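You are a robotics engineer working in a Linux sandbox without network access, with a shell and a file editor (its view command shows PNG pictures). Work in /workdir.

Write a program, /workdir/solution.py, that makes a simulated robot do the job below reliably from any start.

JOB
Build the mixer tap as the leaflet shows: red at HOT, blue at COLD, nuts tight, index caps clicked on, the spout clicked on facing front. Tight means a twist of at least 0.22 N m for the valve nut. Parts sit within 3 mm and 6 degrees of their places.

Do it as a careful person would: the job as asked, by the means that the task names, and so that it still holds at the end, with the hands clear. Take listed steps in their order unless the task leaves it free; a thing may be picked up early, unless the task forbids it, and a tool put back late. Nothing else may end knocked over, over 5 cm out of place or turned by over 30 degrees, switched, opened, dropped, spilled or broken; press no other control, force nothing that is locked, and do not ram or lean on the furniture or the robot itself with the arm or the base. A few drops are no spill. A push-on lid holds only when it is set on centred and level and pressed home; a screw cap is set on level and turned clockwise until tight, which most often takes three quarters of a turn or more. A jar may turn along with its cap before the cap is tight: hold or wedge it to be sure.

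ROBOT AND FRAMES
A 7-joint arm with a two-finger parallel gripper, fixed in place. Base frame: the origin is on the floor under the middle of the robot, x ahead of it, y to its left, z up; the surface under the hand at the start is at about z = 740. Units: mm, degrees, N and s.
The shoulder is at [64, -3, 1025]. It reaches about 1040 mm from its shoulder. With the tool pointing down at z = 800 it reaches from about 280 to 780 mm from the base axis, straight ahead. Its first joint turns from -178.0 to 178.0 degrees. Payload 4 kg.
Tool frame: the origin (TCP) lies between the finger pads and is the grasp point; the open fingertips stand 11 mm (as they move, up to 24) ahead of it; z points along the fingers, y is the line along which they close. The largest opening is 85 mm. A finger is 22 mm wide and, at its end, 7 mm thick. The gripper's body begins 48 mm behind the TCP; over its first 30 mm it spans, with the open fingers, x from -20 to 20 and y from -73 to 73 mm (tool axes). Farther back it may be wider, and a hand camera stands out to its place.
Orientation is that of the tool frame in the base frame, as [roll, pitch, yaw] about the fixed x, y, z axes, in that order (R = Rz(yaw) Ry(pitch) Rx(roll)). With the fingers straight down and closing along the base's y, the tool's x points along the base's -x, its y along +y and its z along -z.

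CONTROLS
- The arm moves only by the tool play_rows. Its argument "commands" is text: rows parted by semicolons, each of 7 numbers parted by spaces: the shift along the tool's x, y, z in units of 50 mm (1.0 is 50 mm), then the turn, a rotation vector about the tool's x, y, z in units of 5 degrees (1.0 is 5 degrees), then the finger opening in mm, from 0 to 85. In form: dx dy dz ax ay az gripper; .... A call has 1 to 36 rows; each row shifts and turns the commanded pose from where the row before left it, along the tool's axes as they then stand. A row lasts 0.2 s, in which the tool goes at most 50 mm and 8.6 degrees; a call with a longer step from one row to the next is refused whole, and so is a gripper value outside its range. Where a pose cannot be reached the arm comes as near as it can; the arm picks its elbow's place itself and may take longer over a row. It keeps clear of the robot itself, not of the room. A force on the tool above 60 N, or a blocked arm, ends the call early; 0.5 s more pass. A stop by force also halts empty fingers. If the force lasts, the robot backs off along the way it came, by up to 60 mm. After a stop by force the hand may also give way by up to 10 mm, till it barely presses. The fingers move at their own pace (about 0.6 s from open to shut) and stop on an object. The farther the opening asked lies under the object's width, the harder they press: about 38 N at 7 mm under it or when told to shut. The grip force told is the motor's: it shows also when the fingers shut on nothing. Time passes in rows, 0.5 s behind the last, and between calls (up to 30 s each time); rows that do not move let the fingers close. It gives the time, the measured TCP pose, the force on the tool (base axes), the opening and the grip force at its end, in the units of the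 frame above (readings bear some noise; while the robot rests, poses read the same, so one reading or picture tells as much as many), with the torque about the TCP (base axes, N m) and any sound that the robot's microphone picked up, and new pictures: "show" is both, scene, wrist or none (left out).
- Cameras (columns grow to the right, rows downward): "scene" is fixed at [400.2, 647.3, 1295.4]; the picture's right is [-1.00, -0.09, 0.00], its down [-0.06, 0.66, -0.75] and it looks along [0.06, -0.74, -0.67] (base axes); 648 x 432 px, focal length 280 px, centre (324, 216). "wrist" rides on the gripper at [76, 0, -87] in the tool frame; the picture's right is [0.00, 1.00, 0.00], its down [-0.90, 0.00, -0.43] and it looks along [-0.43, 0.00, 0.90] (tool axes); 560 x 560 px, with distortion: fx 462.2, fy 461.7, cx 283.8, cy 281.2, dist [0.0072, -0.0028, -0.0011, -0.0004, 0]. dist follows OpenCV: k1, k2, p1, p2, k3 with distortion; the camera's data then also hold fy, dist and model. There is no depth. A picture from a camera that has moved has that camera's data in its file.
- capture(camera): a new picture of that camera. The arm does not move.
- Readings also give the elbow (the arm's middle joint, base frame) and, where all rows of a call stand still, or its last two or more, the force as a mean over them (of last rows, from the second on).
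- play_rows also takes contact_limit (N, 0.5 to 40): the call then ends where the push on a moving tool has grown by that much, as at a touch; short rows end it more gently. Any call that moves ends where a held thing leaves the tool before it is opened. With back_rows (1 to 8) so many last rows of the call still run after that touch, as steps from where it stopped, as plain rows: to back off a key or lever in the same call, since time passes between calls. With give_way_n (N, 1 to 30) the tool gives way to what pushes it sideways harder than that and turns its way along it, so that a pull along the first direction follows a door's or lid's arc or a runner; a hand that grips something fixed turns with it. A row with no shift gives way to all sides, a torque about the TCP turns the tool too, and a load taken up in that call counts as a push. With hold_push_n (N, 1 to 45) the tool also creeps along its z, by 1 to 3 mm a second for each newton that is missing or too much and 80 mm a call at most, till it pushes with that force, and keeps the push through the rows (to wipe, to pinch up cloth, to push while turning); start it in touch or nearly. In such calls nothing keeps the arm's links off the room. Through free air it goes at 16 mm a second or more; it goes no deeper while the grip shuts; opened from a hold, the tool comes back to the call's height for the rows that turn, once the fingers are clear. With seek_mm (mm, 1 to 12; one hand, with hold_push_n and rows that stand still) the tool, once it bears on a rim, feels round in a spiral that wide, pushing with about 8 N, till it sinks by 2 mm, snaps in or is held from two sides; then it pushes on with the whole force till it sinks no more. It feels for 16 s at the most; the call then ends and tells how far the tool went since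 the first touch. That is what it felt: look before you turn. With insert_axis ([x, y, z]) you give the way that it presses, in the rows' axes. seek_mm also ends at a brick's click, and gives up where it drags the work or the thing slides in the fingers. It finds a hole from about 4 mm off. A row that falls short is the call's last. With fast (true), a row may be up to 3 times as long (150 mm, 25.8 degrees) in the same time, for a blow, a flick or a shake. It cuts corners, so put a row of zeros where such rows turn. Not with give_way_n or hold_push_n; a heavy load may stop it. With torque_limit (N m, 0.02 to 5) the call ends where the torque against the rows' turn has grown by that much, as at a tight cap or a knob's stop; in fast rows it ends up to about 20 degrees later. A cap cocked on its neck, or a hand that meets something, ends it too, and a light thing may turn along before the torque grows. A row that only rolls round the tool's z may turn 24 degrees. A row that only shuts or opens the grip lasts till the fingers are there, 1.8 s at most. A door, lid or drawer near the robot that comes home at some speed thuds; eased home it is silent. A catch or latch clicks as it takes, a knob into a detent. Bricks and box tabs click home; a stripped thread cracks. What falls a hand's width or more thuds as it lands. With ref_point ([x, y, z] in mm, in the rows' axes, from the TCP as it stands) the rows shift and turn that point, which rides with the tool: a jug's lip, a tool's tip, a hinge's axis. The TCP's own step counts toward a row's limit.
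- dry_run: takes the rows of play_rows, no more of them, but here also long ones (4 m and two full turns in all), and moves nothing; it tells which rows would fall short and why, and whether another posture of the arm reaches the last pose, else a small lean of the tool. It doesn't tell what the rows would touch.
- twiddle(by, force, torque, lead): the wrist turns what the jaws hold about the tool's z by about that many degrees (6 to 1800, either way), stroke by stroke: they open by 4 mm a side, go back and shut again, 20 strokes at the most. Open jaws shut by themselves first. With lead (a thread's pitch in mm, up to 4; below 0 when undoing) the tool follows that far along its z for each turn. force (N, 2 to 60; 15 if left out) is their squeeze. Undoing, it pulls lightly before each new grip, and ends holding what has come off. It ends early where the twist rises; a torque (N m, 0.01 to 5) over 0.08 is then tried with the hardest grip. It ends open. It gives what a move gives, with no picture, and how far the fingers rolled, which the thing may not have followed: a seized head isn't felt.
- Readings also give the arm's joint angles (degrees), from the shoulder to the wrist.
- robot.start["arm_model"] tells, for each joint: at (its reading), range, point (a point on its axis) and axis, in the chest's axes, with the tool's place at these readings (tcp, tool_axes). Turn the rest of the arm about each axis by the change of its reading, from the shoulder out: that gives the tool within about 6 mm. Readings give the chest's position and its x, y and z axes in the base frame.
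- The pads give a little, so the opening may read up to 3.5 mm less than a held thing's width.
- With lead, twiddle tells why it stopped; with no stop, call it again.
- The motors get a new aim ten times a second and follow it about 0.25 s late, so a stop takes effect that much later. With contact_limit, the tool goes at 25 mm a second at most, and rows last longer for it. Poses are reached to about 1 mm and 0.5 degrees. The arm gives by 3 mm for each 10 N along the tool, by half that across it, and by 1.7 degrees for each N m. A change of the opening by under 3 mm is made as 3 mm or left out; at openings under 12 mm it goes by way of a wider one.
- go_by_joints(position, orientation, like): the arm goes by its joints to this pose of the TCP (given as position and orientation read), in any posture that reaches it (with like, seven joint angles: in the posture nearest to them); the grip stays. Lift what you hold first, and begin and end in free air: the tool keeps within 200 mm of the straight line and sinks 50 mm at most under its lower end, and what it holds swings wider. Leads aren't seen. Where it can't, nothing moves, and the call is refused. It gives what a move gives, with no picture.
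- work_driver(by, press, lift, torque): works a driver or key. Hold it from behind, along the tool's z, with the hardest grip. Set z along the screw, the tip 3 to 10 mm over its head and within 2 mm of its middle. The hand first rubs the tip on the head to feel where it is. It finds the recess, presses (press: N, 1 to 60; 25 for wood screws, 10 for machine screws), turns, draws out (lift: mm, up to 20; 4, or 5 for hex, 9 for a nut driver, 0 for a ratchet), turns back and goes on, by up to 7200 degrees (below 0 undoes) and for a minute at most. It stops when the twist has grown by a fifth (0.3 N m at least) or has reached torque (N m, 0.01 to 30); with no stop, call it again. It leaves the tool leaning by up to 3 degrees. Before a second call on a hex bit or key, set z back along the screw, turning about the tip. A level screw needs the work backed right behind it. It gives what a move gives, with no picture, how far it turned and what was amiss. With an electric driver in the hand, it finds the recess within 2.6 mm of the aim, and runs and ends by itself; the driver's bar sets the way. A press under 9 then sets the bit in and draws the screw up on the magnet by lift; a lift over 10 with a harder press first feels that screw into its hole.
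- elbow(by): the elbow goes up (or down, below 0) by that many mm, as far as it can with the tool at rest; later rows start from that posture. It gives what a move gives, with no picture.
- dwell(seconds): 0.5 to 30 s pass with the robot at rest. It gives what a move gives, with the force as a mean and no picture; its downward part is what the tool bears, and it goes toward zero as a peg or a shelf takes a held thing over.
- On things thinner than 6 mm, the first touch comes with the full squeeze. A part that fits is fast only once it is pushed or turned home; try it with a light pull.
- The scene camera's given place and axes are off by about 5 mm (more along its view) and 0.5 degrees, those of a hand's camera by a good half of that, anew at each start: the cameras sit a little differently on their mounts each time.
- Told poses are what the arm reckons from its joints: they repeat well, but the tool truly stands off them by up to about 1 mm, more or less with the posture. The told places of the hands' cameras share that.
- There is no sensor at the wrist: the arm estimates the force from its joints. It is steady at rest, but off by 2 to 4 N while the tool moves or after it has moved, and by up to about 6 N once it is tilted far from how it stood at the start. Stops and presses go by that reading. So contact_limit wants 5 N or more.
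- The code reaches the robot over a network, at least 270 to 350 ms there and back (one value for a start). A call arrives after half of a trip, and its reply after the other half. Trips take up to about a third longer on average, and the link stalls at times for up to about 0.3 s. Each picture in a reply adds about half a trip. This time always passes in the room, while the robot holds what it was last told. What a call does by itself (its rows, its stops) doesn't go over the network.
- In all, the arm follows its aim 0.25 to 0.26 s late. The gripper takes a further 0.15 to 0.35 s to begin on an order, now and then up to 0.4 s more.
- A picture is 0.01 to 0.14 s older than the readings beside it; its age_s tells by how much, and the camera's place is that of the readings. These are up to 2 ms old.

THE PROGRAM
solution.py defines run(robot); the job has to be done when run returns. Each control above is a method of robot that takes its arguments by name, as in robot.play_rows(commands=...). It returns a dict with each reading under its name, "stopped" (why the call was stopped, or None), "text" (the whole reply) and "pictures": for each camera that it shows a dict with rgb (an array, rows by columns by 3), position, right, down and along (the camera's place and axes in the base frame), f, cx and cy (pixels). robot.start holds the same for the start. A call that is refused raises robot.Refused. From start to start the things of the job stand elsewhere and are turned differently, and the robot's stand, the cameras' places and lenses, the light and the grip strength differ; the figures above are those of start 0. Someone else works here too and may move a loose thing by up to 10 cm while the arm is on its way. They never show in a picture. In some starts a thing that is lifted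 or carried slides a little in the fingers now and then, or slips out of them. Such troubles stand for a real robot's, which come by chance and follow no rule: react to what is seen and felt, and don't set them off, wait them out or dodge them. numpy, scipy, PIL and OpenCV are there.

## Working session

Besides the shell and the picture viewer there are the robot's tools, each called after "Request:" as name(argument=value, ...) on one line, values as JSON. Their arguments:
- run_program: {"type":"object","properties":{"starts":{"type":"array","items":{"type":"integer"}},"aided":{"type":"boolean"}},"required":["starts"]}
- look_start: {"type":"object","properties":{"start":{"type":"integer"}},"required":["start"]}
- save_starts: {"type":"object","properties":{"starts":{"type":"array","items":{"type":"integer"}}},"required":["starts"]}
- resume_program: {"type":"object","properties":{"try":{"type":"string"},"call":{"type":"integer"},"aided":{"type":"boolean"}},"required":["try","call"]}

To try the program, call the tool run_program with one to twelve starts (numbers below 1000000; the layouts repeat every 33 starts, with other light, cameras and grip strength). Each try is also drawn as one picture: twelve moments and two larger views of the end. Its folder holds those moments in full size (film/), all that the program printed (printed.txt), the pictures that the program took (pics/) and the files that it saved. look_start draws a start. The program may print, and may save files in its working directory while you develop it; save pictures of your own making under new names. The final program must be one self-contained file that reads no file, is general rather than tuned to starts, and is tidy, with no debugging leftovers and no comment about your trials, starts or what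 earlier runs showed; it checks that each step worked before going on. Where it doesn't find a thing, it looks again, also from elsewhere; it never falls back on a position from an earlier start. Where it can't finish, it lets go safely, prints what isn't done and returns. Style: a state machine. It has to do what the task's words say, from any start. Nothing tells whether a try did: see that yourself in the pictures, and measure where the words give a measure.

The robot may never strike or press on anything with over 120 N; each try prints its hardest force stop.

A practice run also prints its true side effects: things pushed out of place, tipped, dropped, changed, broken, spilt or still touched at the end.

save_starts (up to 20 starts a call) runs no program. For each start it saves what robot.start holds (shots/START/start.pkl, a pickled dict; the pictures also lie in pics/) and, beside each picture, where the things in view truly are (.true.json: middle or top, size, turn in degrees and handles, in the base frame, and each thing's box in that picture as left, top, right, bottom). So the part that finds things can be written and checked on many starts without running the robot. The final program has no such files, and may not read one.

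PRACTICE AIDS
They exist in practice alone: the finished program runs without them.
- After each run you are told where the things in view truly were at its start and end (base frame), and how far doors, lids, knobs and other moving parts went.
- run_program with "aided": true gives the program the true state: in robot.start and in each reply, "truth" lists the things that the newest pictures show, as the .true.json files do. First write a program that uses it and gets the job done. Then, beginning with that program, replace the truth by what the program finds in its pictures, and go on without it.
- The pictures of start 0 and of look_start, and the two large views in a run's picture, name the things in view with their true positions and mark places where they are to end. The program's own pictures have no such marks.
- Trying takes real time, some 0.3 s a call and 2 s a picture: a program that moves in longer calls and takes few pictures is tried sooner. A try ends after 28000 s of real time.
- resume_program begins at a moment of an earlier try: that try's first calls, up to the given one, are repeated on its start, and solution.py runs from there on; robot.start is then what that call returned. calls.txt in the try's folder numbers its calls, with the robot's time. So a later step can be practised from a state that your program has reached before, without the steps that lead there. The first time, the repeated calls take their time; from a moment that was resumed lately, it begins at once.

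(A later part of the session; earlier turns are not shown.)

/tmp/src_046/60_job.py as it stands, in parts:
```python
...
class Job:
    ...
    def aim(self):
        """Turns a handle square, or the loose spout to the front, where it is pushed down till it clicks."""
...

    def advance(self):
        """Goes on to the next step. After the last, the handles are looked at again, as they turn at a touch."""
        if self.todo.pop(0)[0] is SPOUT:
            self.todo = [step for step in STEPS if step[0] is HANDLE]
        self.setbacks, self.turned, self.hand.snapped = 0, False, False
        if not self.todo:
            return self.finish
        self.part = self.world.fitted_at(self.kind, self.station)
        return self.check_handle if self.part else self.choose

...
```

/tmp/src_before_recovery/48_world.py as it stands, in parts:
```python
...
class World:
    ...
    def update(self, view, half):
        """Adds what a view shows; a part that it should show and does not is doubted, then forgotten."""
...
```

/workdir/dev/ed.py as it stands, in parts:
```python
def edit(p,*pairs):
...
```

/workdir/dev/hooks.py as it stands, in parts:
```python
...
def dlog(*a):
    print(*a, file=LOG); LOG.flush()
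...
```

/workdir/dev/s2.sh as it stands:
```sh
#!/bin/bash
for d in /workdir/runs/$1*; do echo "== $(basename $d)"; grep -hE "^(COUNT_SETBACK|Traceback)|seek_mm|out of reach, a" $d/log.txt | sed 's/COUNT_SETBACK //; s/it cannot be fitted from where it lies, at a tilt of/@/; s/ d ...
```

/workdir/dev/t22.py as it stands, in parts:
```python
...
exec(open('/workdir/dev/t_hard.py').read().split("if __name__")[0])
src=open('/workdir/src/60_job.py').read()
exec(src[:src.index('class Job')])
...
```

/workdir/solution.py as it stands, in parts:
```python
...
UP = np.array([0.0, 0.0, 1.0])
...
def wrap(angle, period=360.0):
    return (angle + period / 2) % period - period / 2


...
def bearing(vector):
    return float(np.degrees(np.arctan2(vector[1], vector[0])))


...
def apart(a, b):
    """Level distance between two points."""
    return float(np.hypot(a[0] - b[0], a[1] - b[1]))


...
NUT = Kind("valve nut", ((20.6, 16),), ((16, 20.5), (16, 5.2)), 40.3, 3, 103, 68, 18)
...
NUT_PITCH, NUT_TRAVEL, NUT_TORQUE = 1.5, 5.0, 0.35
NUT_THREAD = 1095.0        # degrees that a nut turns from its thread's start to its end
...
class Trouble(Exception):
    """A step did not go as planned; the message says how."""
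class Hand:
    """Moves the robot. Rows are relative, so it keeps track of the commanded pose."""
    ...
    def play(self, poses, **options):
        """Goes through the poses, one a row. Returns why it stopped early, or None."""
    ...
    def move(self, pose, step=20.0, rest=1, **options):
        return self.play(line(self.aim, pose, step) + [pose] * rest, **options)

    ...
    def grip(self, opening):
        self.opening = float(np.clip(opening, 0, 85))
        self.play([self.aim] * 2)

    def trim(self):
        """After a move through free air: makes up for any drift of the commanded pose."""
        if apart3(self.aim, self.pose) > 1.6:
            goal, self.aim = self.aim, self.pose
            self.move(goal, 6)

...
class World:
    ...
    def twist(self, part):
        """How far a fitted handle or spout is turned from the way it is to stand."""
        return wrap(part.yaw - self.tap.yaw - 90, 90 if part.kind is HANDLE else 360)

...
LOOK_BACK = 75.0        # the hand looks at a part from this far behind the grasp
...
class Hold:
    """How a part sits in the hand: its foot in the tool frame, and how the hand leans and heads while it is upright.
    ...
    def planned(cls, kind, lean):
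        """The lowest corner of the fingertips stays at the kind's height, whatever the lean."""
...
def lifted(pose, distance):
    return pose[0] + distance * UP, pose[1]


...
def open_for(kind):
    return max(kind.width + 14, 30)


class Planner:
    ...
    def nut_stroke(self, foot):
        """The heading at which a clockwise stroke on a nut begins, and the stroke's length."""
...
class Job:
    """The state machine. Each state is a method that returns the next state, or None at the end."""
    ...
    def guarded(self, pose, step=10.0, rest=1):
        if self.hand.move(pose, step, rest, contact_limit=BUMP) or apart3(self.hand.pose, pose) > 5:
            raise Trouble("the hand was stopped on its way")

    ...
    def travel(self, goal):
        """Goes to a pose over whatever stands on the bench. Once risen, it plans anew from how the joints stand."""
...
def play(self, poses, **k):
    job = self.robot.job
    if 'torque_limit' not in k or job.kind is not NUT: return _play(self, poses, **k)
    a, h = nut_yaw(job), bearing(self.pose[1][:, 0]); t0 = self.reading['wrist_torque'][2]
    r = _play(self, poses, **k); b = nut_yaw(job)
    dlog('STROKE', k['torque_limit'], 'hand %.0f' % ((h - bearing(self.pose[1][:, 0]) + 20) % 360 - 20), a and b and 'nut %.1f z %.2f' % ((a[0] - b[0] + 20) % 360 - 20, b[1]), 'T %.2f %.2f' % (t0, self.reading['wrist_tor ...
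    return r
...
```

Request:
run_program(starts=[338,337,334,332], aided=true)

```text
start 338: the program ran to its end; ended at 703 s after 340 calls; force stops 0; side effects: none; picture: runs/047_start338/film.png
truly, at the start (base frame, mm): red valve middle [547.0, 104.0, 771.0], turned 72.0 degrees; valve shroud middle [497.0, 296.0, 753.0], turned 103.0 degrees; cross handle middle [697.0, 39.0, 750.0], turned -146.0 degrees; blue valve middle [454.0, -14.0, 771.0], turned 169.0 degrees; valve shroud middle [471.0, -199.0, 753.0], turned 99.0 degrees; cross handle middle [560.0, -407.0, 750.0], turned 136.0 degrees; bearing ring middle [703.0, -43.0, 744.0], turned -118.0 degrees; spout collar middle [348.0, -214.0, 747.0], turned -110.0 degrees; valve nut middle [635.0, 128.0, 748.0], turned 37.0 degrees; valve nut middle [661.0, -303.0, 748.0], turned -64.0 degrees; blue index cap middle [446.0, -311.0, 747.0], turned -106.0 degrees; swan neck spout middle [725.0, -146.0, 838.0], turned 180.0 degrees
truly, at the end (base frame, mm): red valve middle [600.0, 10.0, 825.0], turned 68.0 degrees; valve shroud middle [497.0, 296.0, 753.0], turned 103.0 degrees; blue valve middle [600.0, -170.0, 825.0], turned 154.0 degrees; valve shroud middle [471.0, -199.0, 753.0], turned 99.0 degrees; cross handle middle [560.0, -407.0, 750.0], turned 136.0 degrees; spout collar middle [348.0, -214.0, 747.0], turned -110.0 degrees; valve nut middle [600.0, 10.0, 811.0], turned -33.0 degrees; valve nut middle [600.0, -170.0, 811.0], turned -77.0 degrees; blue index cap middle [446.0, -311.0, 747.0], turned -106.0 degrees; swan neck spout middle [725.0, -146.0, 838.0], turned 180.0 degrees; leaflet middle [881.0, 167.0, 873.0], turned -94.0 degrees
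Not done: valve nut (cold) 10 calls 340 sim 702.5 real 424

start 337: the program ran to its end; ended at 664 s after 337 calls; force stops 0; side effects: none; picture: runs/047_start337/film.png
truly, at the start (base frame, mm): red valve middle [450.0, -84.0, 771.0], turned -33.0 degrees; valve shroud middle [722.0, 217.0, 753.0], turned -84.0 degrees; cross handle middle [579.0, 370.0, 750.0], turned 121.0 degrees; blue valve middle [562.0, 165.0, 771.0], turned -108.0 degrees; valve shroud middle [492.0, -172.0, 753.0], turned 39.0 degrees; cross handle middle [331.0, -188.0, 750.0], turned 94.0 degrees; bearing ring middle [484.0, 260.0, 744.0], turned 33.0 degrees; spout collar middle [755.0, -359.0, 747.0], turned 137.0 degrees; valve nut middle [636.0, 169.0, 748.0], turned 13.0 degrees; red index cap middle [457.0, 100.0, 747.0], turned -164.0 degrees; valve nut middle [636.0, -246.0, 748.0], turned 178.0 degrees; blue index cap middle [567.0, -323.0, 747.0], turned -91.0 degrees; swan neck spout middle [725.0, -96.0, 838.0], turned 180.0 degrees
truly, at the end (base frame, mm): red valve middle [601.0, 60.0, 825.0], turned -14.0 degrees; valve shroud middle [722.0, 217.0, 753.0], turned -84.0 degrees; cross handle middle [579.0, 370.0, 750.0], turned 121.0 degrees; blue valve middle [601.0, -120.0, 825.0], turned -138.0 degrees; valve shroud middle [492.0, -172.0, 753.0], turned 39.0 degrees; cross handle middle [331.0, -188.0, 750.0], turned 94.0 degrees; bearing ring middle [484.0, 260.0, 744.0], turned 33.0 degrees; spout collar middle [755.0, -359.0, 747.0], turned 137.0 degrees; valve nut middle [600.0, 60.0, 811.0], turned -69.0 degrees; red index cap middle [457.0, 100.0, 747.0], turned -164.0 degrees; valve nut middle [600.0, -120.0, 811.0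], turned 160.0 degrees; blue index cap middle [567.0, -323.0, 747.0], turned -91.0 degrees; swan neck spout middle [725.0, -96.0, 838.0], turned 180.0 degrees; leaflet middle [901.0, 167.0, 873.0], turned -88.0 degrees
Not done: valve nut (cold) 10 calls 337 sim 664.1 real 413

start 334: the program ran to its end; ended at 700 s after 340 calls; force stops 0; side effects: none; picture: runs/047_start334/film.png
truly, at the start (base frame, mm): red valve middle [526.0, 232.0, 771.0], turned 165.0 degrees; valve shroud middle [600.0, 427.0, 753.0], turned -100.0 degrees; cross handle middle [731.0, 262.0, 750.0], turned 169.0 degrees; blue valve middle [868.0, -263.0, 771.0], turned 139.0 degrees; valve shroud middle [729.0, 153.0, 753.0], turned 140.0 degrees; cross handle middle [576.0, -289.0, 750.0], turned -163.0 degrees; bearing ring middle [815.0, 429.0, 744.0], turned 68.0 degrees; spout collar middle [472.0, -154.0, 747.0], turned -139.0 degrees; valve nut middle [620.0, 278.0, 748.0], turned -22.0 degrees; valve nut middle [598.0, -167.0, 748.0], turned -99.0 degrees; blue index cap middle [474.0, -76.0, 747.0], turned 113.0 degrees; swan neck spout middle [725.0, 4.0, 838.0], turned -180.0 degrees
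truly, at the end (base frame, mm): valve shroud middle [600.0, 427.0, 753.0], turned -100.0 degrees; cross handle middle [731.0, 262.0, 750.0], turned 169.0 degrees; blue valve middle [600.0, -20.0, 825.0], turned 155.0 degrees; valve shroud middle [729.0, 153.0, 753.0], turned 140.0 degrees; cross handle middle [576.0, -289.0, 750.0], turned -163.0 degrees; bearing ring middle [815.0, 429.0, 744.0], turned 68.0 degrees; spout collar middle [472.0, -154.0, 747.0], turned -139.0 degrees; valve nut middle [600.0, 160.0, 811.0], turned -82.0 degrees; valve nut middle [600.0, -20.0, 811.0], turned -128.0 degrees; blue index cap middle [474.0, -76.0, 747.0], turned 113.0 degrees; swan neck spout middle [725.0, 4.0, 838.0], turned -180.0 degrees; leaflet middle [907.0, 153.0, 873.0], turned -95.0 degrees
Not done: valve nut (cold) 10 calls 340 sim 700.2 real 424

start 332: the program ran to its end; ended at 684 s after 336 calls; force stops 0; side effects: none; picture: runs/047_start332/film.png
truly, at the start (base frame, mm): red valve middle [666.0, 354.0, 771.0], turned -31.0 degrees; valve shroud middle [467.0, 164.0, 753.0], turned -107.0 degrees; cross handle middle [413.0, 317.0, 750.0], turned 21.0 degrees; blue valve middle [638.0, -352.0, 771.0], turned -37.0 degrees; valve shroud middle [726.0, -132.0, 753.0], turned -139.0 degrees; cross handle middle [506.0, -126.0, 750.0], turned 120.0 degrees; bearing ring middle [546.0, 258.0, 744.0], turned 114.0 degrees; spout collar middle [503.0, -260.0, 747.0], turned 103.0 degrees; valve nut middle [692.0, 287.0, 748.0], turned -83.0 degrees; red index cap middle [536.0, 349.0, 747.0], turned -137.0 degrees; valve nut middle [652.0, -130.0, 748.0], turned -84.0 degrees; blue index cap middle [575.0, -217.0,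 747.0], turned -63.0 degrees; swan neck spout middle [725.0, 4.0, 838.0], turned 180.0 degrees
truly, at the end (base frame, mm): valve shroud middle [467.0, 164.0, 753.0], turned -107.0 degrees; cross handle middle [413.0, 317.0, 750.0], turned 21.0 degrees; blue valve middle [600.0, -20.0, 825.0], turned -9.0 degrees; valve shroud middle [726.0, -132.0, 753.0], turned -139.0 degrees; cross handle middle [506.0, -126.0, 750.0], turned 120.0 degrees; bearing ring middle [546.0, 258.0, 744.0], turned 114.0 degrees; spout collar middle [503.0, -260.0, 747.0], turned 103.0 degrees; valve nut middle [600.0, 160.0, 811.0], turned -115.0 degrees; valve nut middle [600.0, -20.0, 811.0], turned -86.0 degrees; blue index cap middle [575.0, -217.0, 747.0], turned -63.0 degrees; swan neck spout middle [725.0, 4.0, 838.0], turned 180.0 degrees; leaflet middle [880.0, 316.0, 873.0], turned -93.0 degrees
Not done: valve nut (cold) 10 calls 336 sim 683.6 real 418
```

```bash
cd /workdir; for d in runs/047*; do echo $d; grep "^STROKE" $d/log.txt | sed 's/STROKE //' | awk '{printf "%s | ", $0} /extra/{print ""} /^0.5/{print ""}' | sed 's/0.35 hand 1[78][0-9] nut \([0-9.]*\) z [0-9.]* T [^|]*|/\1/g'; done
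```

```text
runs/047_start332
180.0 180.0 180.0 181.0 181.0 181.0 0.35 hand 16 nut 15.0 z 811.00 T -0.18 -0.45 grip 43.8 * | 0.35 hand 26 nut 10.0 z 811.00 T -0.27 0.13 grip 38.8 * | extra | 
0.35 hand 30 nut 1.0 z 811.00 T 0.12 -0.02 grip 43.1 * | 0.25 hand -0 nut 0.0 z 811.00 T -0.07 -0.22 grip 43.5 * | 0.35 hand -0 nut 0.0 z 811.00 T -0.06 -0.33 grip 42.6 * | 0.5 hand 0 nut 0.0 z 811.00 T -0.19 -0.18 grip 44.2 * | 
181.0 181.0 181.0 181.0 181.0 181.0 0.35 hand 14 nut 0.0 z 811.00 T 0.01 -0.17 grip 43.8 * | 0.35 hand 11 nut 13.0 z 811.00 T -0.12 -0.17 grip 43.8 * | extra | 
0.35 hand 9 nut 3.0 z 811.00 T -0.45 -0.42 grip 41.2 * | 0.25 hand 9 nut 0.0 z 811.00 T -0.31 -0.36 grip 39.7 * | 0.35 hand 9 nut 0.0 z 811.00 T -0.19 -0.25 grip 39.8 * | 0.5 hand 10 nut 0.0 z 811.00 T -0.20 -0.14 grip 39.2 * | 
runs/047_start334
180.0 180.0 181.0 180.0 180.0 179.0 0.35 hand 20 nut 20.0 z 811.00 T 0.11 -0.38 grip 41.7 * | 0.35 hand 30 nut 4.0 z 811.00 T 0.34 -0.14 grip 40.3 * | extra | 
0.35 hand 1 nut 0.0 z 811.00 T 0.13 -0.03 grip 41.7 * | 0.25 hand 0 nut 0.0 z 811.00 T 0.15 0.09 grip 41.9 * | 0.35 hand 0 nut 0.0 z 811.00 T 0.23 0.11 grip 42.0 * | 0.5 hand 1 nut 0.0 z 811.00 T 0.24 -0.04 grip 41.6 * | 
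181.0 0.35 hand 46 nut 48.0 z 815.00 T -0.06 -0.01 grip 42.1 * | 180.0 180.0 180.0 180.0 0.35 hand 146 nut 133.0 z 811.00 T -0.05 0.08 grip 41.1 * | 0.35 hand 20 nut 22.0 z 811.00 T 0.05 0.06 grip 41.7 * | extra | 
0.35 hand 2 nut 0.0 z 811.00 T 0.15 -0.27 grip 42.1 * | 0.25 hand 0 nut 0.0 z 811.00 T 0.12 -0.19 grip 41.4 * | 0.35 hand 0 nut 0.0 z 811.00 T 0.11 0.03 grip 41.5 * | 0.5 hand 1 nut 0.0 z 811.00 T 0.21 -0.16 grip 41.8 * | 
runs/047_start337
180.0 179.0 178.0 174.0 179.0 179.0 0.35 hand 29 nut 31.0 z 811.00 T -0.03 -0.20 grip 23.9 * | 0.35 hand 2 nut 0.0 z 811.00 T -0.10 0.00 grip 23.8 * | extra | 
0.35 hand 1 nut 0.0 z 811.00 T 0.21 0.13 grip 23.5 * | 0.25 hand 0 nut 0.0 z 811.00 T 0.05 0.07 grip 23.5 * | 0.35 hand 1 nut 0.0 z 811.00 T 0.00 0.07 grip 24.1 * | 0.5 hand 2 nut 0.0 z 811.00 T 0.04 0.11 grip 23.7 * | 
180.0 180.0 179.0 180.0 180.0 179.0 0.35 hand 21 nut 22.0 z 811.00 T 0.07 0.20 grip 23.8 * | 0.35 hand 2 nut 0.0 z 811.00 T 0.18 -0.20 grip 23.9 * | extra | 
1.0 0.25 hand 1 nut 0.0 z 811.00 T -0.01 0.03 grip 24.2 * | 0.35 hand 1 nut 0.0 z 811.00 T 0.08 -0.06 grip 23.9 * | 0.5 hand 25 nut 0.0 z 811.00 T 0.07 0.04 grip 22.3 * | 
runs/047_start338
180.0 181.0 180.0 179.0 180.0 180.0 0.35 hand 18 nut 19.0 z 811.00 T -0.04 -0.38 grip 23.6 * | 0.35 hand 22 nut 0.0 z 811.00 T 0.01 -0.10 grip 21.9 * | extra | 
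0.35 hand 21 nut 0.0 z 811.00 T 0.11 -0.02 grip 23.9 * | 0.25 hand 0 nut 0.0 z 811.00 T -0.02 -0.05 grip 24.0 * | 0.35 hand 20 nut 0.0 z 811.00 T 0.00 0.09 grip 20.9 * | 0.5 hand 20 nut 0.0 z 811.00 T -0.07 -0.20 grip 23.9 * | 
180.0 181.0 182.0 183.0 181.0 180.0 0.35 hand 15 nut 12.0 z 811.00 T 0.11 -0.05 grip 23.7 * | 0.35 hand 48 nut 1.0 z 811.00 T -0.11 -0.11 grip 23.6 * | extra | 
0.35 hand 17 nut 0.0 z 811.00 T 0.08 0.11 grip 22.0 * | 0.25 hand 14 nut 0.0 z 811.00 T 0.10 -0.14 grip 20.8 * | 0.35 hand 17 nut 0.0 z 811.00 T 0.02 0.00 grip 22.2 * | 0.5 hand 46 nut 1.0 z 811.00 T -0.06 -0.01 grip 21.2 * | 
```

```bash
cd /workdir; grep -l "crack" runs/*/log.txt | head; cat > dev/nutexp.py <<'E'

# ---- experiment: torque against the nut's true angle
def nut_yaw(job):
    job.robot.capture(camera='wrist')
    t = min([t for t in job.robot.truth if t['name'] == 'valve nut'], key=lambda t: apart(t['centre'], job.part.place), default=None)
    return t['yaw']
def tighten(self):
    hand, hold = self.hand, Hold.planned(NUT, 0)
    first, length = self.planner.nut_stroke(self.part.place)
    pose = lambda turned, heading: hold.pose(self.part.place - min(NUT_PITCH * turned / 360, NUT_TRAVEL) * UP, heading)
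    hand.grip(open_for(NUT)); self.travel(lifted(pose(0, first), 60)); self.guarded(pose(0, first))
    st = dict(y=nut_yaw(self), total=0.0)
    def upd():
        y = nut_yaw(self); st['total'] += (st['y'] - y + 90) % 360 - 90; st['y'] = y; return st['total']
    while st['total'] < 1030:
        hand.grip(0); a = upd(); t = st['total']; n = int(min(length, 1050 - t) // 15)
        hand.play([pose(t + x, first - x) for x in range(15, 15 * n + 1, 15)] + [pose(t + 15 * n, first - 15 * n)]); b = upd()
        hand.grip(open_for(NUT)); dlog('STROKE', a, b, upd())
        hand.play([pose(st['total'], first - x) for x in np.linspace(15 * n, 0, 11)[1:]]); hand.trim()
    hand.grip(0); t = upd()
    for x in range(3, 112, 3):
        hand.play([pose(t + x, first - x)] * 2)
        dlog('RAMP', x, 'nut', upd(), 'T', hand.reading['wrist_torque'][2], 'gap', hand.gap, 'grip', hand.reading['grasp_force'])
    for x in range(108, 80, -3):
        hand.play([pose(t + x, first - x)] * 2)
        dlog('RAMP', x, 'nut', upd(), 'T', hand.reading['wrist_torque'][2], 'gap', hand.gap, 'grip', hand.reading['grasp_force'])
    hand.grip(open_for(NUT)); hand.move(lifted(hand.aim, 75))
    return self.advance if self.station == 'hot' else None
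Job.tighten = tighten
E
cat src/[1-6]*.py dev/hooks.py dev/nutexp.py > solution.py; python -m py_compile solution.py
```

```text
(no output)
```

Request:
run_program(starts=[338,332], aided=true)

```text
start 338: the program ran to its end; ended at 702 s after 442 calls; force stops 0; side effects: none; picture: runs/048_start338/film.png
truly, at the start (base frame, mm): red valve middle [547.0, 104.0, 771.0], turned 72.0 degrees; valve shroud middle [497.0, 296.0, 753.0], turned 103.0 degrees; cross handle middle [697.0, 39.0, 750.0], turned -146.0 degrees; blue valve middle [454.0, -14.0, 771.0], turned 169.0 degrees; valve shroud middle [471.0, -199.0, 753.0], turned 99.0 degrees; cross handle middle [560.0, -407.0, 750.0], turned 136.0 degrees; bearing ring middle [703.0, -43.0, 744.0], turned -118.0 degrees; spout collar middle [348.0, -214.0, 747.0], turned -110.0 degrees; valve nut middle [635.0, 128.0, 748.0], turned 37.0 degrees; valve nut middle [661.0, -303.0, 748.0], turned -64.0 degrees; blue index cap middle [446.0, -311.0, 747.0], turned -106.0 degrees; swan neck spout middle [725.0, -146.0, 838.0], turned 180.0 degrees
truly, at the end (base frame, mm): red valve middle [600.0, 10.0, 825.0], turned 68.0 degrees; valve shroud middle [497.0, 296.0, 753.0], turned 103.0 degrees; blue valve middle [599.0, -170.0, 825.0], turned 153.0 degrees; valve shroud middle [471.0, -199.0, 753.0], turned 99.0 degrees; cross handle middle [560.0, -407.0, 750.0], turned 136.0 degrees; bearing ring middle [703.0, -43.0, 744.0], turned -118.0 degrees; spout collar middle [348.0, -214.0, 747.0], turned -110.0 degrees; valve nut middle [600.0, 10.0, 811.0], turned -26.0 degrees; valve nut middle [600.0, -170.0, 811.0], turned -54.0 degrees; blue index cap middle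 [446.0, -311.0, 747.0], turned -106.0 degrees; swan neck spout middle [725.0, -146.0, 838.0], turned 180.0 degrees; leaflet middle [881.0, 167.0, 873.0], turned -94.0 degrees
Not done: valve nut (cold) 10 calls 442 sim 701.3 real 458

start 332: the program ran to its end; ended at 692 s after 439 calls; force stops 0; side effects: none; picture: runs/048_start332/film.png
truly, at the start (base frame, mm): red valve middle [666.0, 354.0, 771.0], turned -31.0 degrees; valve shroud middle [467.0, 164.0, 753.0], turned -107.0 degrees; cross handle middle [413.0, 317.0, 750.0], turned 21.0 degrees; blue valve middle [638.0, -352.0, 771.0], turned -37.0 degrees; valve shroud middle [726.0, -132.0, 753.0], turned -139.0 degrees; cross handle middle [506.0, -126.0, 750.0], turned 120.0 degrees; bearing ring middle [546.0, 258.0, 744.0], turned 114.0 degrees; spout collar middle [503.0, -260.0, 747.0], turned 103.0 degrees; valve nut middle [692.0, 287.0, 748.0], turned -83.0 degrees; red index cap middle [536.0, 349.0, 747.0], turned -137.0 degrees; valve nut middle [652.0, -130.0, 748.0], turned -84.0 degrees; blue index cap middle [575.0, -217.0, 747.0], turned -63.0 degrees; swan neck spout middle [725.0, 4.0, 838.0], turned 180.0 degrees
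truly, at the end (base frame, mm): valve shroud middle [467.0, 164.0, 753.0], turned -107.0 degrees; cross handle middle [413.0, 317.0, 750.0], turned 21.0 degrees; blue valve middle [600.0, -20.0, 825.0], turned -8.0 degrees; valve shroud middle [726.0, -132.0, 753.0], turned -139.0 degrees; cross handle middle [506.0, -126.0, 750.0], turned 120.0 degrees; bearing ring middle [546.0, 258.0, 744.0], turned 114.0 degrees; spout collar middle [503.0, -260.0, 747.0], turned 103.0 degrees; valve nut middle [600.0, 160.0, 811.0], turned -112.0 degrees; valve nut middle [600.0, -20.0, 811.0], turned -100.0 degrees; blue index cap middle [575.0, -217.0, 747.0], turned -63.0 degrees; swan neck spout middle [725.0, 4.0, 838.0], turned 180.0 degrees; leaflet middle [880.0, 316.0, 873.0], turned -93.0 degrees
Not done: valve nut (cold) 10 calls 439 sim 691.6 real 467
```

```bash
cd /workdir; for d in runs/048*; do echo $d; grep -h "^STROKE" $d/log.txt | sed 's/STROKE//' | paste -s; grep -h "^RAMP" $d/log.txt | awk '{printf "%s:%d/%s/%s ", $2,$4,$6,$8; if ($2==81) print "\n"}'; grep -c crack $d/log.txt; done
```

```text
runs/048_start332
 -1.0 180.0 180.0	 179.0 360.0 360.0	 359.0 539.0 540.0	 539.0 719.0 719.0	 719.0 899.0 899.0	 899.0 1050.0 1050.0	 2.0 182.0 183.0	 183.0 363.0 363.0	 363.0 544.0 545.0	 545.0 726.0 726.0	 727.0 910.0 911.0	 911.0 1047.0 1046.0
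3:1053/0.07/39.6 6:1055/0.02/39.6 9:1058/0.0/39.6 12:1061/-0.03/39.6 15:1064/-0.17/39.6 18:1067/-0.13/39.6 21:1070/-0.12/39.6 24:1073/-0.13/39.6 27:1076/-0.04/39.6 30:1079/-0.08/39.6 33:1082/-0.07/39.6 36:1085/-0.02/39.6 39:1088/0.04/39.6 42:1091/0.12/39.6 45:1093/0.32/39.6 48:1096/0.42/39.6 51:1099/0.29/39.6 54:1101/0.31/39.6 57:1103/0.73/39.6 60:1106/0.27/39.6 63:1107/0.63/40.0 66:1107/0.53/40.5 69:1108/0.41/40.7 72:1108/0.31/40.7 75:1108/0.37/40.7 78:1108/0.05/40.7 81:1108/0.16/40.7 

84:1108/0.04/40.5 87:1108/-0.11/40.0 90:1108/0.37/39.6 93:1108/0.67/40.0 96:1109/0.45/40.5 99:1109/0.34/40.5 102:1109/0.43/40.7 105:1109/0.25/40.7 108:1109/0.2/40.7 111:1109/0.19/40.7 108:1109/-0.67/40.7 105:1109/-0.46/40.7 102:1109/-0.25/40.7 99:1109/-0.26/40.7 96:1108/-0.39/40.5 93:1108/-0.14/40.0 90:1108/-0.35/39.6 87:1108/-0.82/39.6 84:1105/-0.65/39.6 81:1102/-0.56/40.0 

3:1049/-0.16/40.7 6:1052/-0.18/40.7 9:1056/-0.16/40.7 12:1059/-0.2/40.7 15:1062/-0.21/40.7 18:1065/-0.16/40.7 21:1068/-0.05/40.7 24:1071/-0.05/40.7 27:1073/-0.14/40.7 30:1077/-0.11/40.7 33:1080/-0.16/40.7 36:1082/-0.19/40.7 39:1085/-0.21/40.7 42:1088/-0.16/40.7 45:1091/-0.12/40.7 48:1095/-0.18/40.7 51:1097/-0.13/40.7 54:1100/-0.16/40.7 57:1103/-0.19/40.7 60:1106/-0.16/40.7 63:1109/0.07/40.7 66:1110/0.06/40.7 69:1110/0.04/40.7 72:1111/-0.1/40.5 75:1111/-0.18/40.0 78:1110/0.09/39.6 81:1112/0.14/39.6 

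84:1114/0.29/39.6 87:1117/0.56/39.6 90:1119/0.49/39.6 93:1121/0.61/40.0 96:1121/0.56/40.5 99:1122/0.45/40.5 102:1122/0.39/40.7 105:1122/0.28/40.7 108:1122/0.14/40.7 111:1122/0.24/40.7 108:1122/-0.54/40.7 105:1122/-0.5/40.7 102:1122/-0.53/40.7 99:1122/-0.47/40.7 96:1121/-0.38/40.5 93:1121/-0.25/40.0 90:1121/-0.38/39.6 87:1120/-0.84/39.6 84:1117/-0.9/39.6 81:1114/-0.25/39.6 

0
runs/048_start338
 0.0 181.0 181.0	 181.0 362.0 362.0	 362.0 545.0 545.0	 545.0 727.0 727.0	 727.0 908.0 908.0	 907.0 1043.0 1043.0	 0.0 181.0 181.0	 181.0 362.0 362.0	 362.0 543.0 544.0	 544.0 726.0 726.0	 727.0 907.0 908.0	 908.0 1043.0 1043.0
3:1045/-0.24/40.9 6:1049/-0.2/40.9 9:1051/-0.18/40.9 12:1055/-0.12/40.9 15:1057/-0.05/40.9 18:1060/-0.11/40.9 21:1064/-0.08/40.9 24:1067/-0.06/40.9 27:1070/-0.1/40.9 30:1073/-0.14/40.9 33:1076/-0.08/40.9 36:1079/-0.09/40.9 39:1081/-0.06/40.9 42:1084/-0.12/40.9 45:1087/-0.13/40.9 48:1090/0.21/40.9 51:1092/0.23/40.9 54:1092/0.12/40.9 57:1093/-0.05/40.9 60:1093/0.07/40.3 63:1093/-0.08/40.0 66:1093/0.07/39.5 69:1095/0.25/39.5 72:1098/0.27/39.5 75:1100/0.51/39.5 78:1100/0.44/40.0 81:1101/0.34/40.3 

84:1101/0.3/40.9 87:1101/0.25/40.9 90:1101/0.2/40.9 93:1101/0.31/40.9 96:1101/0.24/40.9 99:1101/0.13/40.3 102:1101/0.11/40.0 105:1101/0.49/39.5 108:1101/0.54/40.0 111:1102/0.46/40.3 108:1102/-0.01/40.0 105:1102/0.24/39.5 102:1101/-0.6/39.5 99:1101/-0.49/40.0 96:1100/-0.44/40.3 93:1100/-0.43/40.9 90:1100/-0.42/40.9 87:1100/-0.42/40.9 84:1099/-0.12/40.9 81:1099/-0.1/40.9 

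3:1046/-0.04/40.9 6:1049/-0.06/40.9 9:1052/-0.04/40.9 12:1055/0.03/40.9 15:1058/-0.04/40.9 18:1061/-0.01/40.9 21:1064/0.02/40.9 24:1067/0.03/40.9 27:1070/0.05/40.9 30:1073/0.01/40.9 33:1076/0.08/40.9 36:1079/0.1/40.9 39:1082/0.06/40.9 42:1085/-0.11/40.9 45:1088/-0.07/40.9 48:1090/0.19/40.9 51:1093/0.24/40.9 54:1093/0.2/40.9 57:1093/0.19/40.9 60:1093/0.12/40.3 63:1093/0.01/40.0 66:1093/0.19/39.5 69:1095/0.38/39.5 72:1098/0.3/39.5 75:1099/0.42/40.0 78:1099/0.35/40.3 81:1099/0.32/40.9 

84:1099/0.32/40.9 87:1099/0.22/40.9 90:1100/0.05/40.9 93:1100/0.17/40.9 96:1100/0.01/40.3 99:1100/0.02/40.0 102:1100/0.05/39.5 105:1100/0.46/40.0 108:1100/0.48/40.3 111:1100/0.21/40.3 108:1100/-0.2/40.3 105:1100/-0.06/40.0 102:1100/-0.4/39.5 99:1097/-0.28/39.5 96:1095/-0.14/39.5 93:1091/0.13/39.5 90:1088/0.12/39.5 87:1085/-0.04/39.5 84:1082/-0.08/39.5 81:1079/-0.04/39.5 

0
```

```bash
cd /workdir; python - <<'E'
exec(open('/workdir/dev/ed.py').read())
edit('src/60_job.py',
(("    def tighten(self):","    def advance(self):"),
'''    def tighten(self):
        """Turns the nut down stroke by stroke, till strokes keep ending at the tight twist.

        The torque reading is noisy, so it takes two such stops at the thread's end and three in a row before it.
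        As the hand may spring back at a stop, a last slow stroke makes the nut finger tight.
        """
        hand, hold = self.hand, Hold.planned(NUT, 0)
        first, length = self.planner.nut_stroke(self.part.place)
        turned, stops = 0.0, 0

        def pose(angle, ahead=0.0):
            sunk = min(NUT_PITCH * (turned + ahead) / 360, NUT_TRAVEL)
            return hold.pose(self.part.place - sunk * UP, first - angle)

        def stroke(step, most, **options):
            """Grips, turns, opens and turns back. Returns whether it was stopped, and how far it got."""
            self.close_on(NUT.width)
            stopped = hand.play([pose(angle, angle) for angle in range(step, most + 1, step)], **options)
            end = wrap(first - most / 2 - bearing(hand.aim[1][:, 0])) + most / 2
            hand.grip(open_for(NUT))
            hand.play([pose(angle, end) for angle in np.linspace(end, 0, int(end / 20) + 2)])
            hand.trim()
            return bool(stopped), end

        hand.grip(open_for(NUT))
        self.travel(lifted(pose(0), 60))
        self.guarded(pose(0))
        while stops < (2 if turned > NUT_THREAD else 3):
            if turned > 2500:
                raise Trouble("it does not screw down")
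            at_twist, gain = stroke(15, length, torque_limit=NUT_TORQUE)
            turned += gain
            stops = at_twist + (stops if turned > NUT_THREAD or at_twist and gain < 45 else 0)
        stroke(3, 36)
        self.turned = True
        hand.move(lifted(hand.aim, LOOK_BACK), 10)
        return self.check

'''))
E
cat > dev/nutexp.py <<'E'

# ---- experiment: the nut's true angle after each stroke
_trim = Hand.trim
NUTS = {}
def nut_yaw(job):
    job.robot.capture(camera='wrist')
    t = min([t for t in job.robot.truth if t['name'] == 'valve nut'], key=lambda t: apart(t['centre'], job.part.place), default=None)
    return t['yaw']
def trim(self):
    _trim(self); job = self.robot.job; y = nut_yaw(job)
    NUTS['total'] += (NUTS['y'] - y + 90) % 360 - 90; NUTS['y'] = y; dlog('STROKE', NUTS['total'], NUTS['grip'])
Hand.trim = trim
_t = Job.tighten
def tighten(self):
    NUTS.update(y=nut_yaw(self), total=0, grip=0); dlog('STROKE start'); return _t(self)
Job.tighten = tighten
_c = Job.close_on
def close_on(self, *a):
    _c(self, *a); NUTS['grip'] = self.hand.reading['grasp_force']
Job.close_on = close_on
_adv = Job.advance
Job.advance = lambda self: None if self.kind is NUT and self.station == 'cold' else _adv(self)
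E
cat src/[1-6]*.py dev/hooks.py dev/nutexp.py > solution.py; python -m py_compile solution.py
```

```text
(no output)
```

Request:
run_program(starts=[338,332,311,312,313,316], aided=true)

```text
start 338: the program ran to its end; ended at 620 s after 276 calls; force stops 0; side effects: none; picture: runs/049_start338/film.png
truly, at the start (base frame, mm): red valve middle [547.0, 104.0, 771.0], turned 72.0 degrees; valve shroud middle [497.0, 296.0, 753.0], turned 103.0 degrees; cross handle middle [697.0, 39.0, 750.0], turned -146.0 degrees; blue valve middle [454.0, -14.0, 771.0], turned 169.0 degrees; valve shroud middle [471.0, -199.0, 753.0], turned 99.0 degrees; cross handle middle [560.0, -407.0, 750.0], turned 136.0 degrees; bearing ring middle [703.0, -43.0, 744.0], turned -118.0 degrees; spout collar middle [348.0, -214.0, 747.0], turned -110.0 degrees; valve nut middle [635.0, 128.0, 748.0], turned 37.0 degrees; valve nut middle [661.0, -303.0, 748.0], turned -64.0 degrees; blue index cap middle [446.0, -311.0, 747.0], turned -106.0 degrees; swan neck spout middle [725.0, -146.0, 838.0], turned 180.0 degrees
truly, at the end (base frame, mm): red valve middle [600.0, 10.0, 825.0], turned 68.0 degrees; valve shroud middle [497.0, 296.0, 753.0], turned 103.0 degrees; blue valve middle [600.0, -170.0, 825.0], turned 153.0 degrees; valve shroud middle [471.0, -199.0, 753.0], turned 99.0 degrees; cross handle middle [560.0, -407.0, 750.0], turned 136.0 degrees; bearing ring middle [703.0, -43.0, 744.0], turned -118.0 degrees; spout collar middle [348.0, -214.0, 747.0], turned -110.0 degrees; valve nut middle [600.0, 10.0, 811.0], turned -35.0 degrees; valve nut middle [600.0, -170.0, 811.0], turned -76.0 degrees; blue index cap middle [446.0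, -311.0, 747.0], turned -106.0 degrees; swan neck spout middle [725.0, -146.0, 838.0], turned 180.0 degrees; leaflet middle [881.0, 167.0, 873.0], turned -94.0 degrees
Not done: valve nut (cold) 10 calls 276 sim 619.7 real 332

start 332: the program ran to its end; ended at 602 s after 268 calls; force stops 0; side effects: none; picture: runs/049_start332/film.png
truly, at the start (base frame, mm): red valve middle [666.0, 354.0, 771.0], turned -31.0 degrees; valve shroud middle [467.0, 164.0, 753.0], turned -107.0 degrees; cross handle middle [413.0, 317.0, 750.0], turned 21.0 degrees; blue valve middle [638.0, -352.0, 771.0], turned -37.0 degrees; valve shroud middle [726.0, -132.0, 753.0], turned -139.0 degrees; cross handle middle [506.0, -126.0, 750.0], turned 120.0 degrees; bearing ring middle [546.0, 258.0, 744.0], turned 114.0 degrees; spout collar middle [503.0, -260.0, 747.0], turned 103.0 degrees; valve nut middle [692.0, 287.0, 748.0], turned -83.0 degrees; red index cap middle [536.0, 349.0, 747.0], turned -137.0 degrees; valve nut middle [652.0, -130.0, 748.0], turned -84.0 degrees; blue index cap middle [575.0, -217.0, 747.0], turned -63.0 degrees; swan neck spout middle [725.0, 4.0, 838.0], turned 180.0 degrees
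truly, at the end (base frame, mm): valve shroud middle [467.0, 164.0, 753.0], turned -107.0 degrees; cross handle middle [413.0, 317.0, 750.0], turned 21.0 degrees; blue valve middle [600.0, -20.0, 825.0], turned -8.0 degrees; valve shroud middle [726.0, -132.0, 753.0], turned -139.0 degrees; cross handle middle [506.0, -126.0, 750.0], turned 120.0 degrees; bearing ring middle [546.0, 258.0, 744.0], turned 114.0 degrees; spout collar middle [503.0, -260.0, 747.0], turned 103.0 degrees; valve nut middle [600.0, 160.0, 811.0], turned -117.0 degrees; valve nut middle [600.0, -20.0, 811.0], turned -106.0 degrees; blue index cap middle [575.0, -217.0, 747.0], turned -63.0 degrees; swan neck spout middle [725.0, 4.0, 838.0], turned 180.0 degrees; leaflet middle [880.0, 316.0, 873.0], turned -93.0 degrees
Not done: valve nut (cold) 10 calls 268 sim 601.9 real 321

start 311: the program ran to its end; ended at 598 s after 268 calls; force stops 0; side effects: none; picture: runs/049_start311/film.png
truly, at the start (base frame, mm): red valve middle [730.0, -13.0, 771.0], turned 60.0 degrees; valve shroud middle [461.0, 236.0, 753.0], turned 126.0 degrees; cross handle middle [513.0, 100.0, 750.0], turned -70.0 degrees; blue valve middle [495.0, -109.0, 771.0], turned -52.0 degrees; valve shroud middle [547.0, -490.0, 753.0], turned 149.0 degrees; cross handle middle [475.0, -276.0, 750.0], turned -38.0 degrees; bearing ring middle [620.0, 248.0, 744.0], turned 46.0 degrees; spout collar middle [660.0, -355.0, 747.0], turned 20.0 degrees; valve nut middle [713.0, 168.0, 748.0], turned 113.0 degrees; red index cap middle [431.0, 72.0, 747.0], turned -59.0 degrees; valve nut middle [594.0, -280.0, 748.0], turned -120.0 degrees; blue index cap middle [583.0, -368.0, 747.0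], turned -99.0 degrees; swan neck spout middle [725.0, -146.0, 838.0], turned 180.0 degrees
truly, at the end (base frame, mm): red valve middle [600.0, 10.0, 825.0], turned 10.0 degrees; valve shroud middle [461.0, 236.0, 753.0], turned 126.0 degrees; cross handle middle [513.0, 100.0, 750.0], turned -70.0 degrees; blue valve middle [599.0, -170.0, 825.0], turned -56.0 degrees; valve shroud middle [547.0, -490.0, 753.0], turned 149.0 degrees; cross handle middle [475.0, -276.0, 750.0], turned -38.0 degrees; bearing ring middle [620.0, 248.0, 744.0], turned 46.0 degrees; spout collar middle [660.0, -355.0, 747.0], turned 20.0 degrees; valve nut middle [600.0, 10.0, 811.0], turned 43.0 degrees; valve nut middle [600.0, -170.0, 811.0], turned -109.0 degrees; blue index cap middle [583.0, -368.0, 747.0], turned -99.0 degrees; swan neck spout middle [725.0, -146.0, 838.0], turned 180.0 degrees; leaflet middle [919.0, 104.0, 873.0], turned -91.0 degrees
Not done: valve nut (cold) 10 calls 268 sim 598.2 real 337

start 312: the program ran to its end; ended at 619 s after 266 calls; force stops 0; side effects: none; picture: runs/049_start312/film.png
truly, at the start (base frame, mm): red valve middle [678.0, 310.0, 771.0], turned -96.0 degrees; valve shroud middle [790.0, 146.0, 753.0], turned 146.0 degrees; cross handle middle [603.0, 296.0, 750.0], turned 109.0 degrees; blue valve middle [505.0, -46.0, 771.0], turned -42.0 degrees; valve shroud middle [486.0, -156.0, 753.0], turned 28.0 degrees; cross handle middle [592.0, -370.0, 750.0], turned 63.0 degrees; bearing ring middle [767.0, 39.0, 744.0], turned -157.0 degrees; spout collar middle [912.0, -224.0, 747.0], turned 155.0 degrees; valve nut middle [649.0, 166.0, 748.0], turned -77.0 degrees; red index cap middle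 [583.0, 177.0, 747.0], turned -111.0 degrees; valve nut middle [689.0, -256.0, 748.0], turned -148.0 degrees; blue index cap middle [658.0, -321.0, 747.0], turned -75.0 degrees; swan neck spout middle [775.0, -96.0, 838.0], turned 180.0 degrees
truly, at the end (base frame, mm): red valve middle [650.0, 60.0, 825.0], turned -115.0 degrees; valve shroud middle [790.0, 146.0, 753.0], turned 146.0 degrees; cross handle middle [603.0, 296.0, 750.0], turned 109.0 degrees; blue valve middle [650.0, -120.0, 825.0], turned -47.0 degrees; valve shroud middle [486.0, -156.0, 753.0], turned 28.0 degrees; cross handle middle [592.0, -370.0, 750.0], turned 63.0 degrees; bearing ring middle [767.0, 39.0, 744.0], turned -157.0 degrees; spout collar middle [912.0, -224.0, 747.0], turned 155.0 degrees; valve nut middle [650.0, 60.0, 811.0], turned 147.0 degrees; red index cap middle [583.0, 177.0, 747.0], turned -111.0 degrees; valve nut middle [650.0, -120.0, 811.0], turned 161.0 degrees; blue index cap middle [658.0, -321.0, 747.0], turned -75.0 degrees; swan neck spout middle [775.0, -96.0, 838.0], turned 180.0 degrees; leaflet middle [962.0, 104.0, 873.0], turned -93.0 degrees
Not done: valve nut (cold) 10 calls 266 sim 618.9 real 320

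start 313: the program ran to its end; ended at 608 s after 275 calls; force stops 0; side effects: none; picture: runs/049_start313/film.png
truly, at the start (base frame, mm): red valve middle [517.0, 289.0, 771.0], turned -18.0 degrees; valve shroud middle [728.0, 250.0, 753.0], turned -132.0 degrees; cross handle middle [714.0, 339.0, 750.0], turned -79.0 degrees; blue valve middle [864.0, -112.0, 771.0], turned 75.0 degrees; valve shroud middle [417.0, -86.0, 753.0], turned 61.0 degrees; cross handle middle [472.0, 128.0, 750.0], turned -40.0 degrees; bearing ring middle [749.0, 153.0, 744.0], turned -82.0 degrees; spout collar middle [717.0, -308.0, 747.0], turned 27.0 degrees; valve nut middle [600.0, 303.0, 748.0], turned 52.0 degrees; red index cap middle [474.0, 231.0, 747.0], turned -171.0 degrees; valve nut middle [493.0, -171.0, 748.0], turned -79.0 degrees; swan neck spout middle [725.0, 4.0, 838.0], turned 180.0 degrees
truly, at the end (base frame, mm): valve shroud middle [728.0, 250.0, 753.0], turned -132.0 degrees; cross handle middle [714.0, 339.0, 750.0], turned -79.0 degrees; blue valve middle [600.0, -20.0, 825.0], turned 81.0 degrees; valve shroud middle [417.0, -86.0, 753.0], turned 61.0 degrees; cross handle middle [472.0, 128.0, 750.0], turned -40.0 degrees; spout collar middle [717.0, -308.0, 747.0], turned 27.0 degrees; valve nut middle [600.0, 160.0, 811.0], turned 17.0 degrees; red index cap middle [474.0, 231.0, 747.0], turned -171.0 degrees; valve nut middle [600.0, -20.0, 811.0], turned -99.0 degrees; blue index cap middle [580.0, -158.0, 747.0], turned -85.0 degrees; swan neck spout middle [725.0, 4.0, 838.0], turned 180.0 degrees; leaflet middle [891.0, 288.0, 873.0], turned -88.0 degrees
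Not done: valve nut (cold) 10 calls 275 sim 607.8 real 320

start 316: the program ran to its end; ended at 624 s after 272 calls; force stops 0; side effects: none; picture: runs/049_start316/film.png
truly, at the start (base frame, mm): red valve middle [653.0, 303.0, 771.0], turned -117.0 degrees; valve shroud middle [652.0, 137.0, 753.0], turned -176.0 degrees; cross handle middle [424.0, 339.0, 750.0], turned 12.0 degrees; blue valve middle [669.0, -249.0, 771.0], turned -35.0 degrees; valve shroud middle [843.0, -95.0, 753.0], turned -79.0 degrees; cross handle middle [380.0, -213.0, 750.0], turned 144.0 degrees; bearing ring middle [444.0, 61.0, 744.0], turned 114.0 degrees; spout collar middle [828.0, 8.0, 747.0], turned 148.0 degrees; valve nut middle [670.0, 205.0, 748.0], turned -105.0 degrees; red index cap middle [512.0, 330.0, 747.0], turned -18.0 degrees; valve nut middle [652.0, -129.0, 748.0], turned -68.0 degrees; blue index cap middle [517.0, -173.0, 747.0], turned 102.0 degrees; swan neck spout middle [675.0, 4.0, 838.0], turned -180.0 degrees
truly, at the end (base frame, mm): red valve middle [550.0, 160.0, 825.0], turned -125.0 degrees; valve shroud middle [652.0, 137.0, 753.0], turned -176.0 degrees; cross handle middle [424.0, 339.0, 750.0], turned 12.0 degrees; blue valve middle [550.0, -20.0, 825.0], turned -21.0 degrees; valve shroud middle [843.0, -95.0, 753.0], turned -79.0 degrees; cross handle middle [380.0, -213.0, 750.0], turned 144.0 degrees; bearing ring middle [444.0, 61.0, 744.0], turned 114.0 degrees; spout collar middle [828.0, 8.0, 747.0], turned 148.0 degrees; valve nut middle [550.0, 160.0, 811.0], turned -164.0 degrees; valve nut middle [550.0, -20.0, 811.0], turned -44.0 degrees; blue index cap middle [517.0, -173.0, 747.0],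 turned 102.0 degrees; swan neck spout middle [675.0, 4.0, 838.0], turned -180.0 degrees; leaflet middle [847.0, 310.0, 873.0], turned -85.0 degrees
Not done: valve nut (cold) 10 calls 272 sim 624.1 real 338
```

```bash
cd /workdir; for d in runs/049*; do echo -n "$d crack $(grep -c crack $d/log.txt)"; grep -h "^STROKE" $d/log.txt | awk '/start/{printf "\n   "; next} {printf "%d ", $2; g=$3} END{print " grip", g}'; done; dev/s2.sh 049 | paste - -
```

```text
runs/049_start311 crack 0
   179 360 540 720 899 1079 1138 1142 1142 
   179 352 533 712 893 1073 1118 1118 1119  grip 31.6
runs/049_start312 crack 0
   181 360 540 720 900 1080 1100 1099 1103 
   180 360 540 720 900 1080 1102 1102 1102  grip 31.9
runs/049_start313 crack 0
   181 362 544 727 908 1088 1102 1102 1102 
   181 361 541 720 901 1081 1102 1102 1102  grip 29.9
runs/049_start316 crack 0
   181 362 547 728 909 1088 1105 1105 1105 
   179 359 539 719 899 1078 1101 1104 1105  grip 43.1
runs/049_start332 crack 0
   180 360 540 720 900 1080 1099 1101 1107 
   181 362 465 641 821 1001 1111 1114 1119  grip 43.7
runs/049_start338 crack 0
   180 361 540 721 900 1080 1099 1100 1101 
   181 363 546 727 907 1088 1098 1101 1101 1101  grip 23.7
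== 049_start311	
== 049_start312	
== 049_start313	 SEEK 5 |
== 049_start316	
== 049_start332	
== 049_start338	
```

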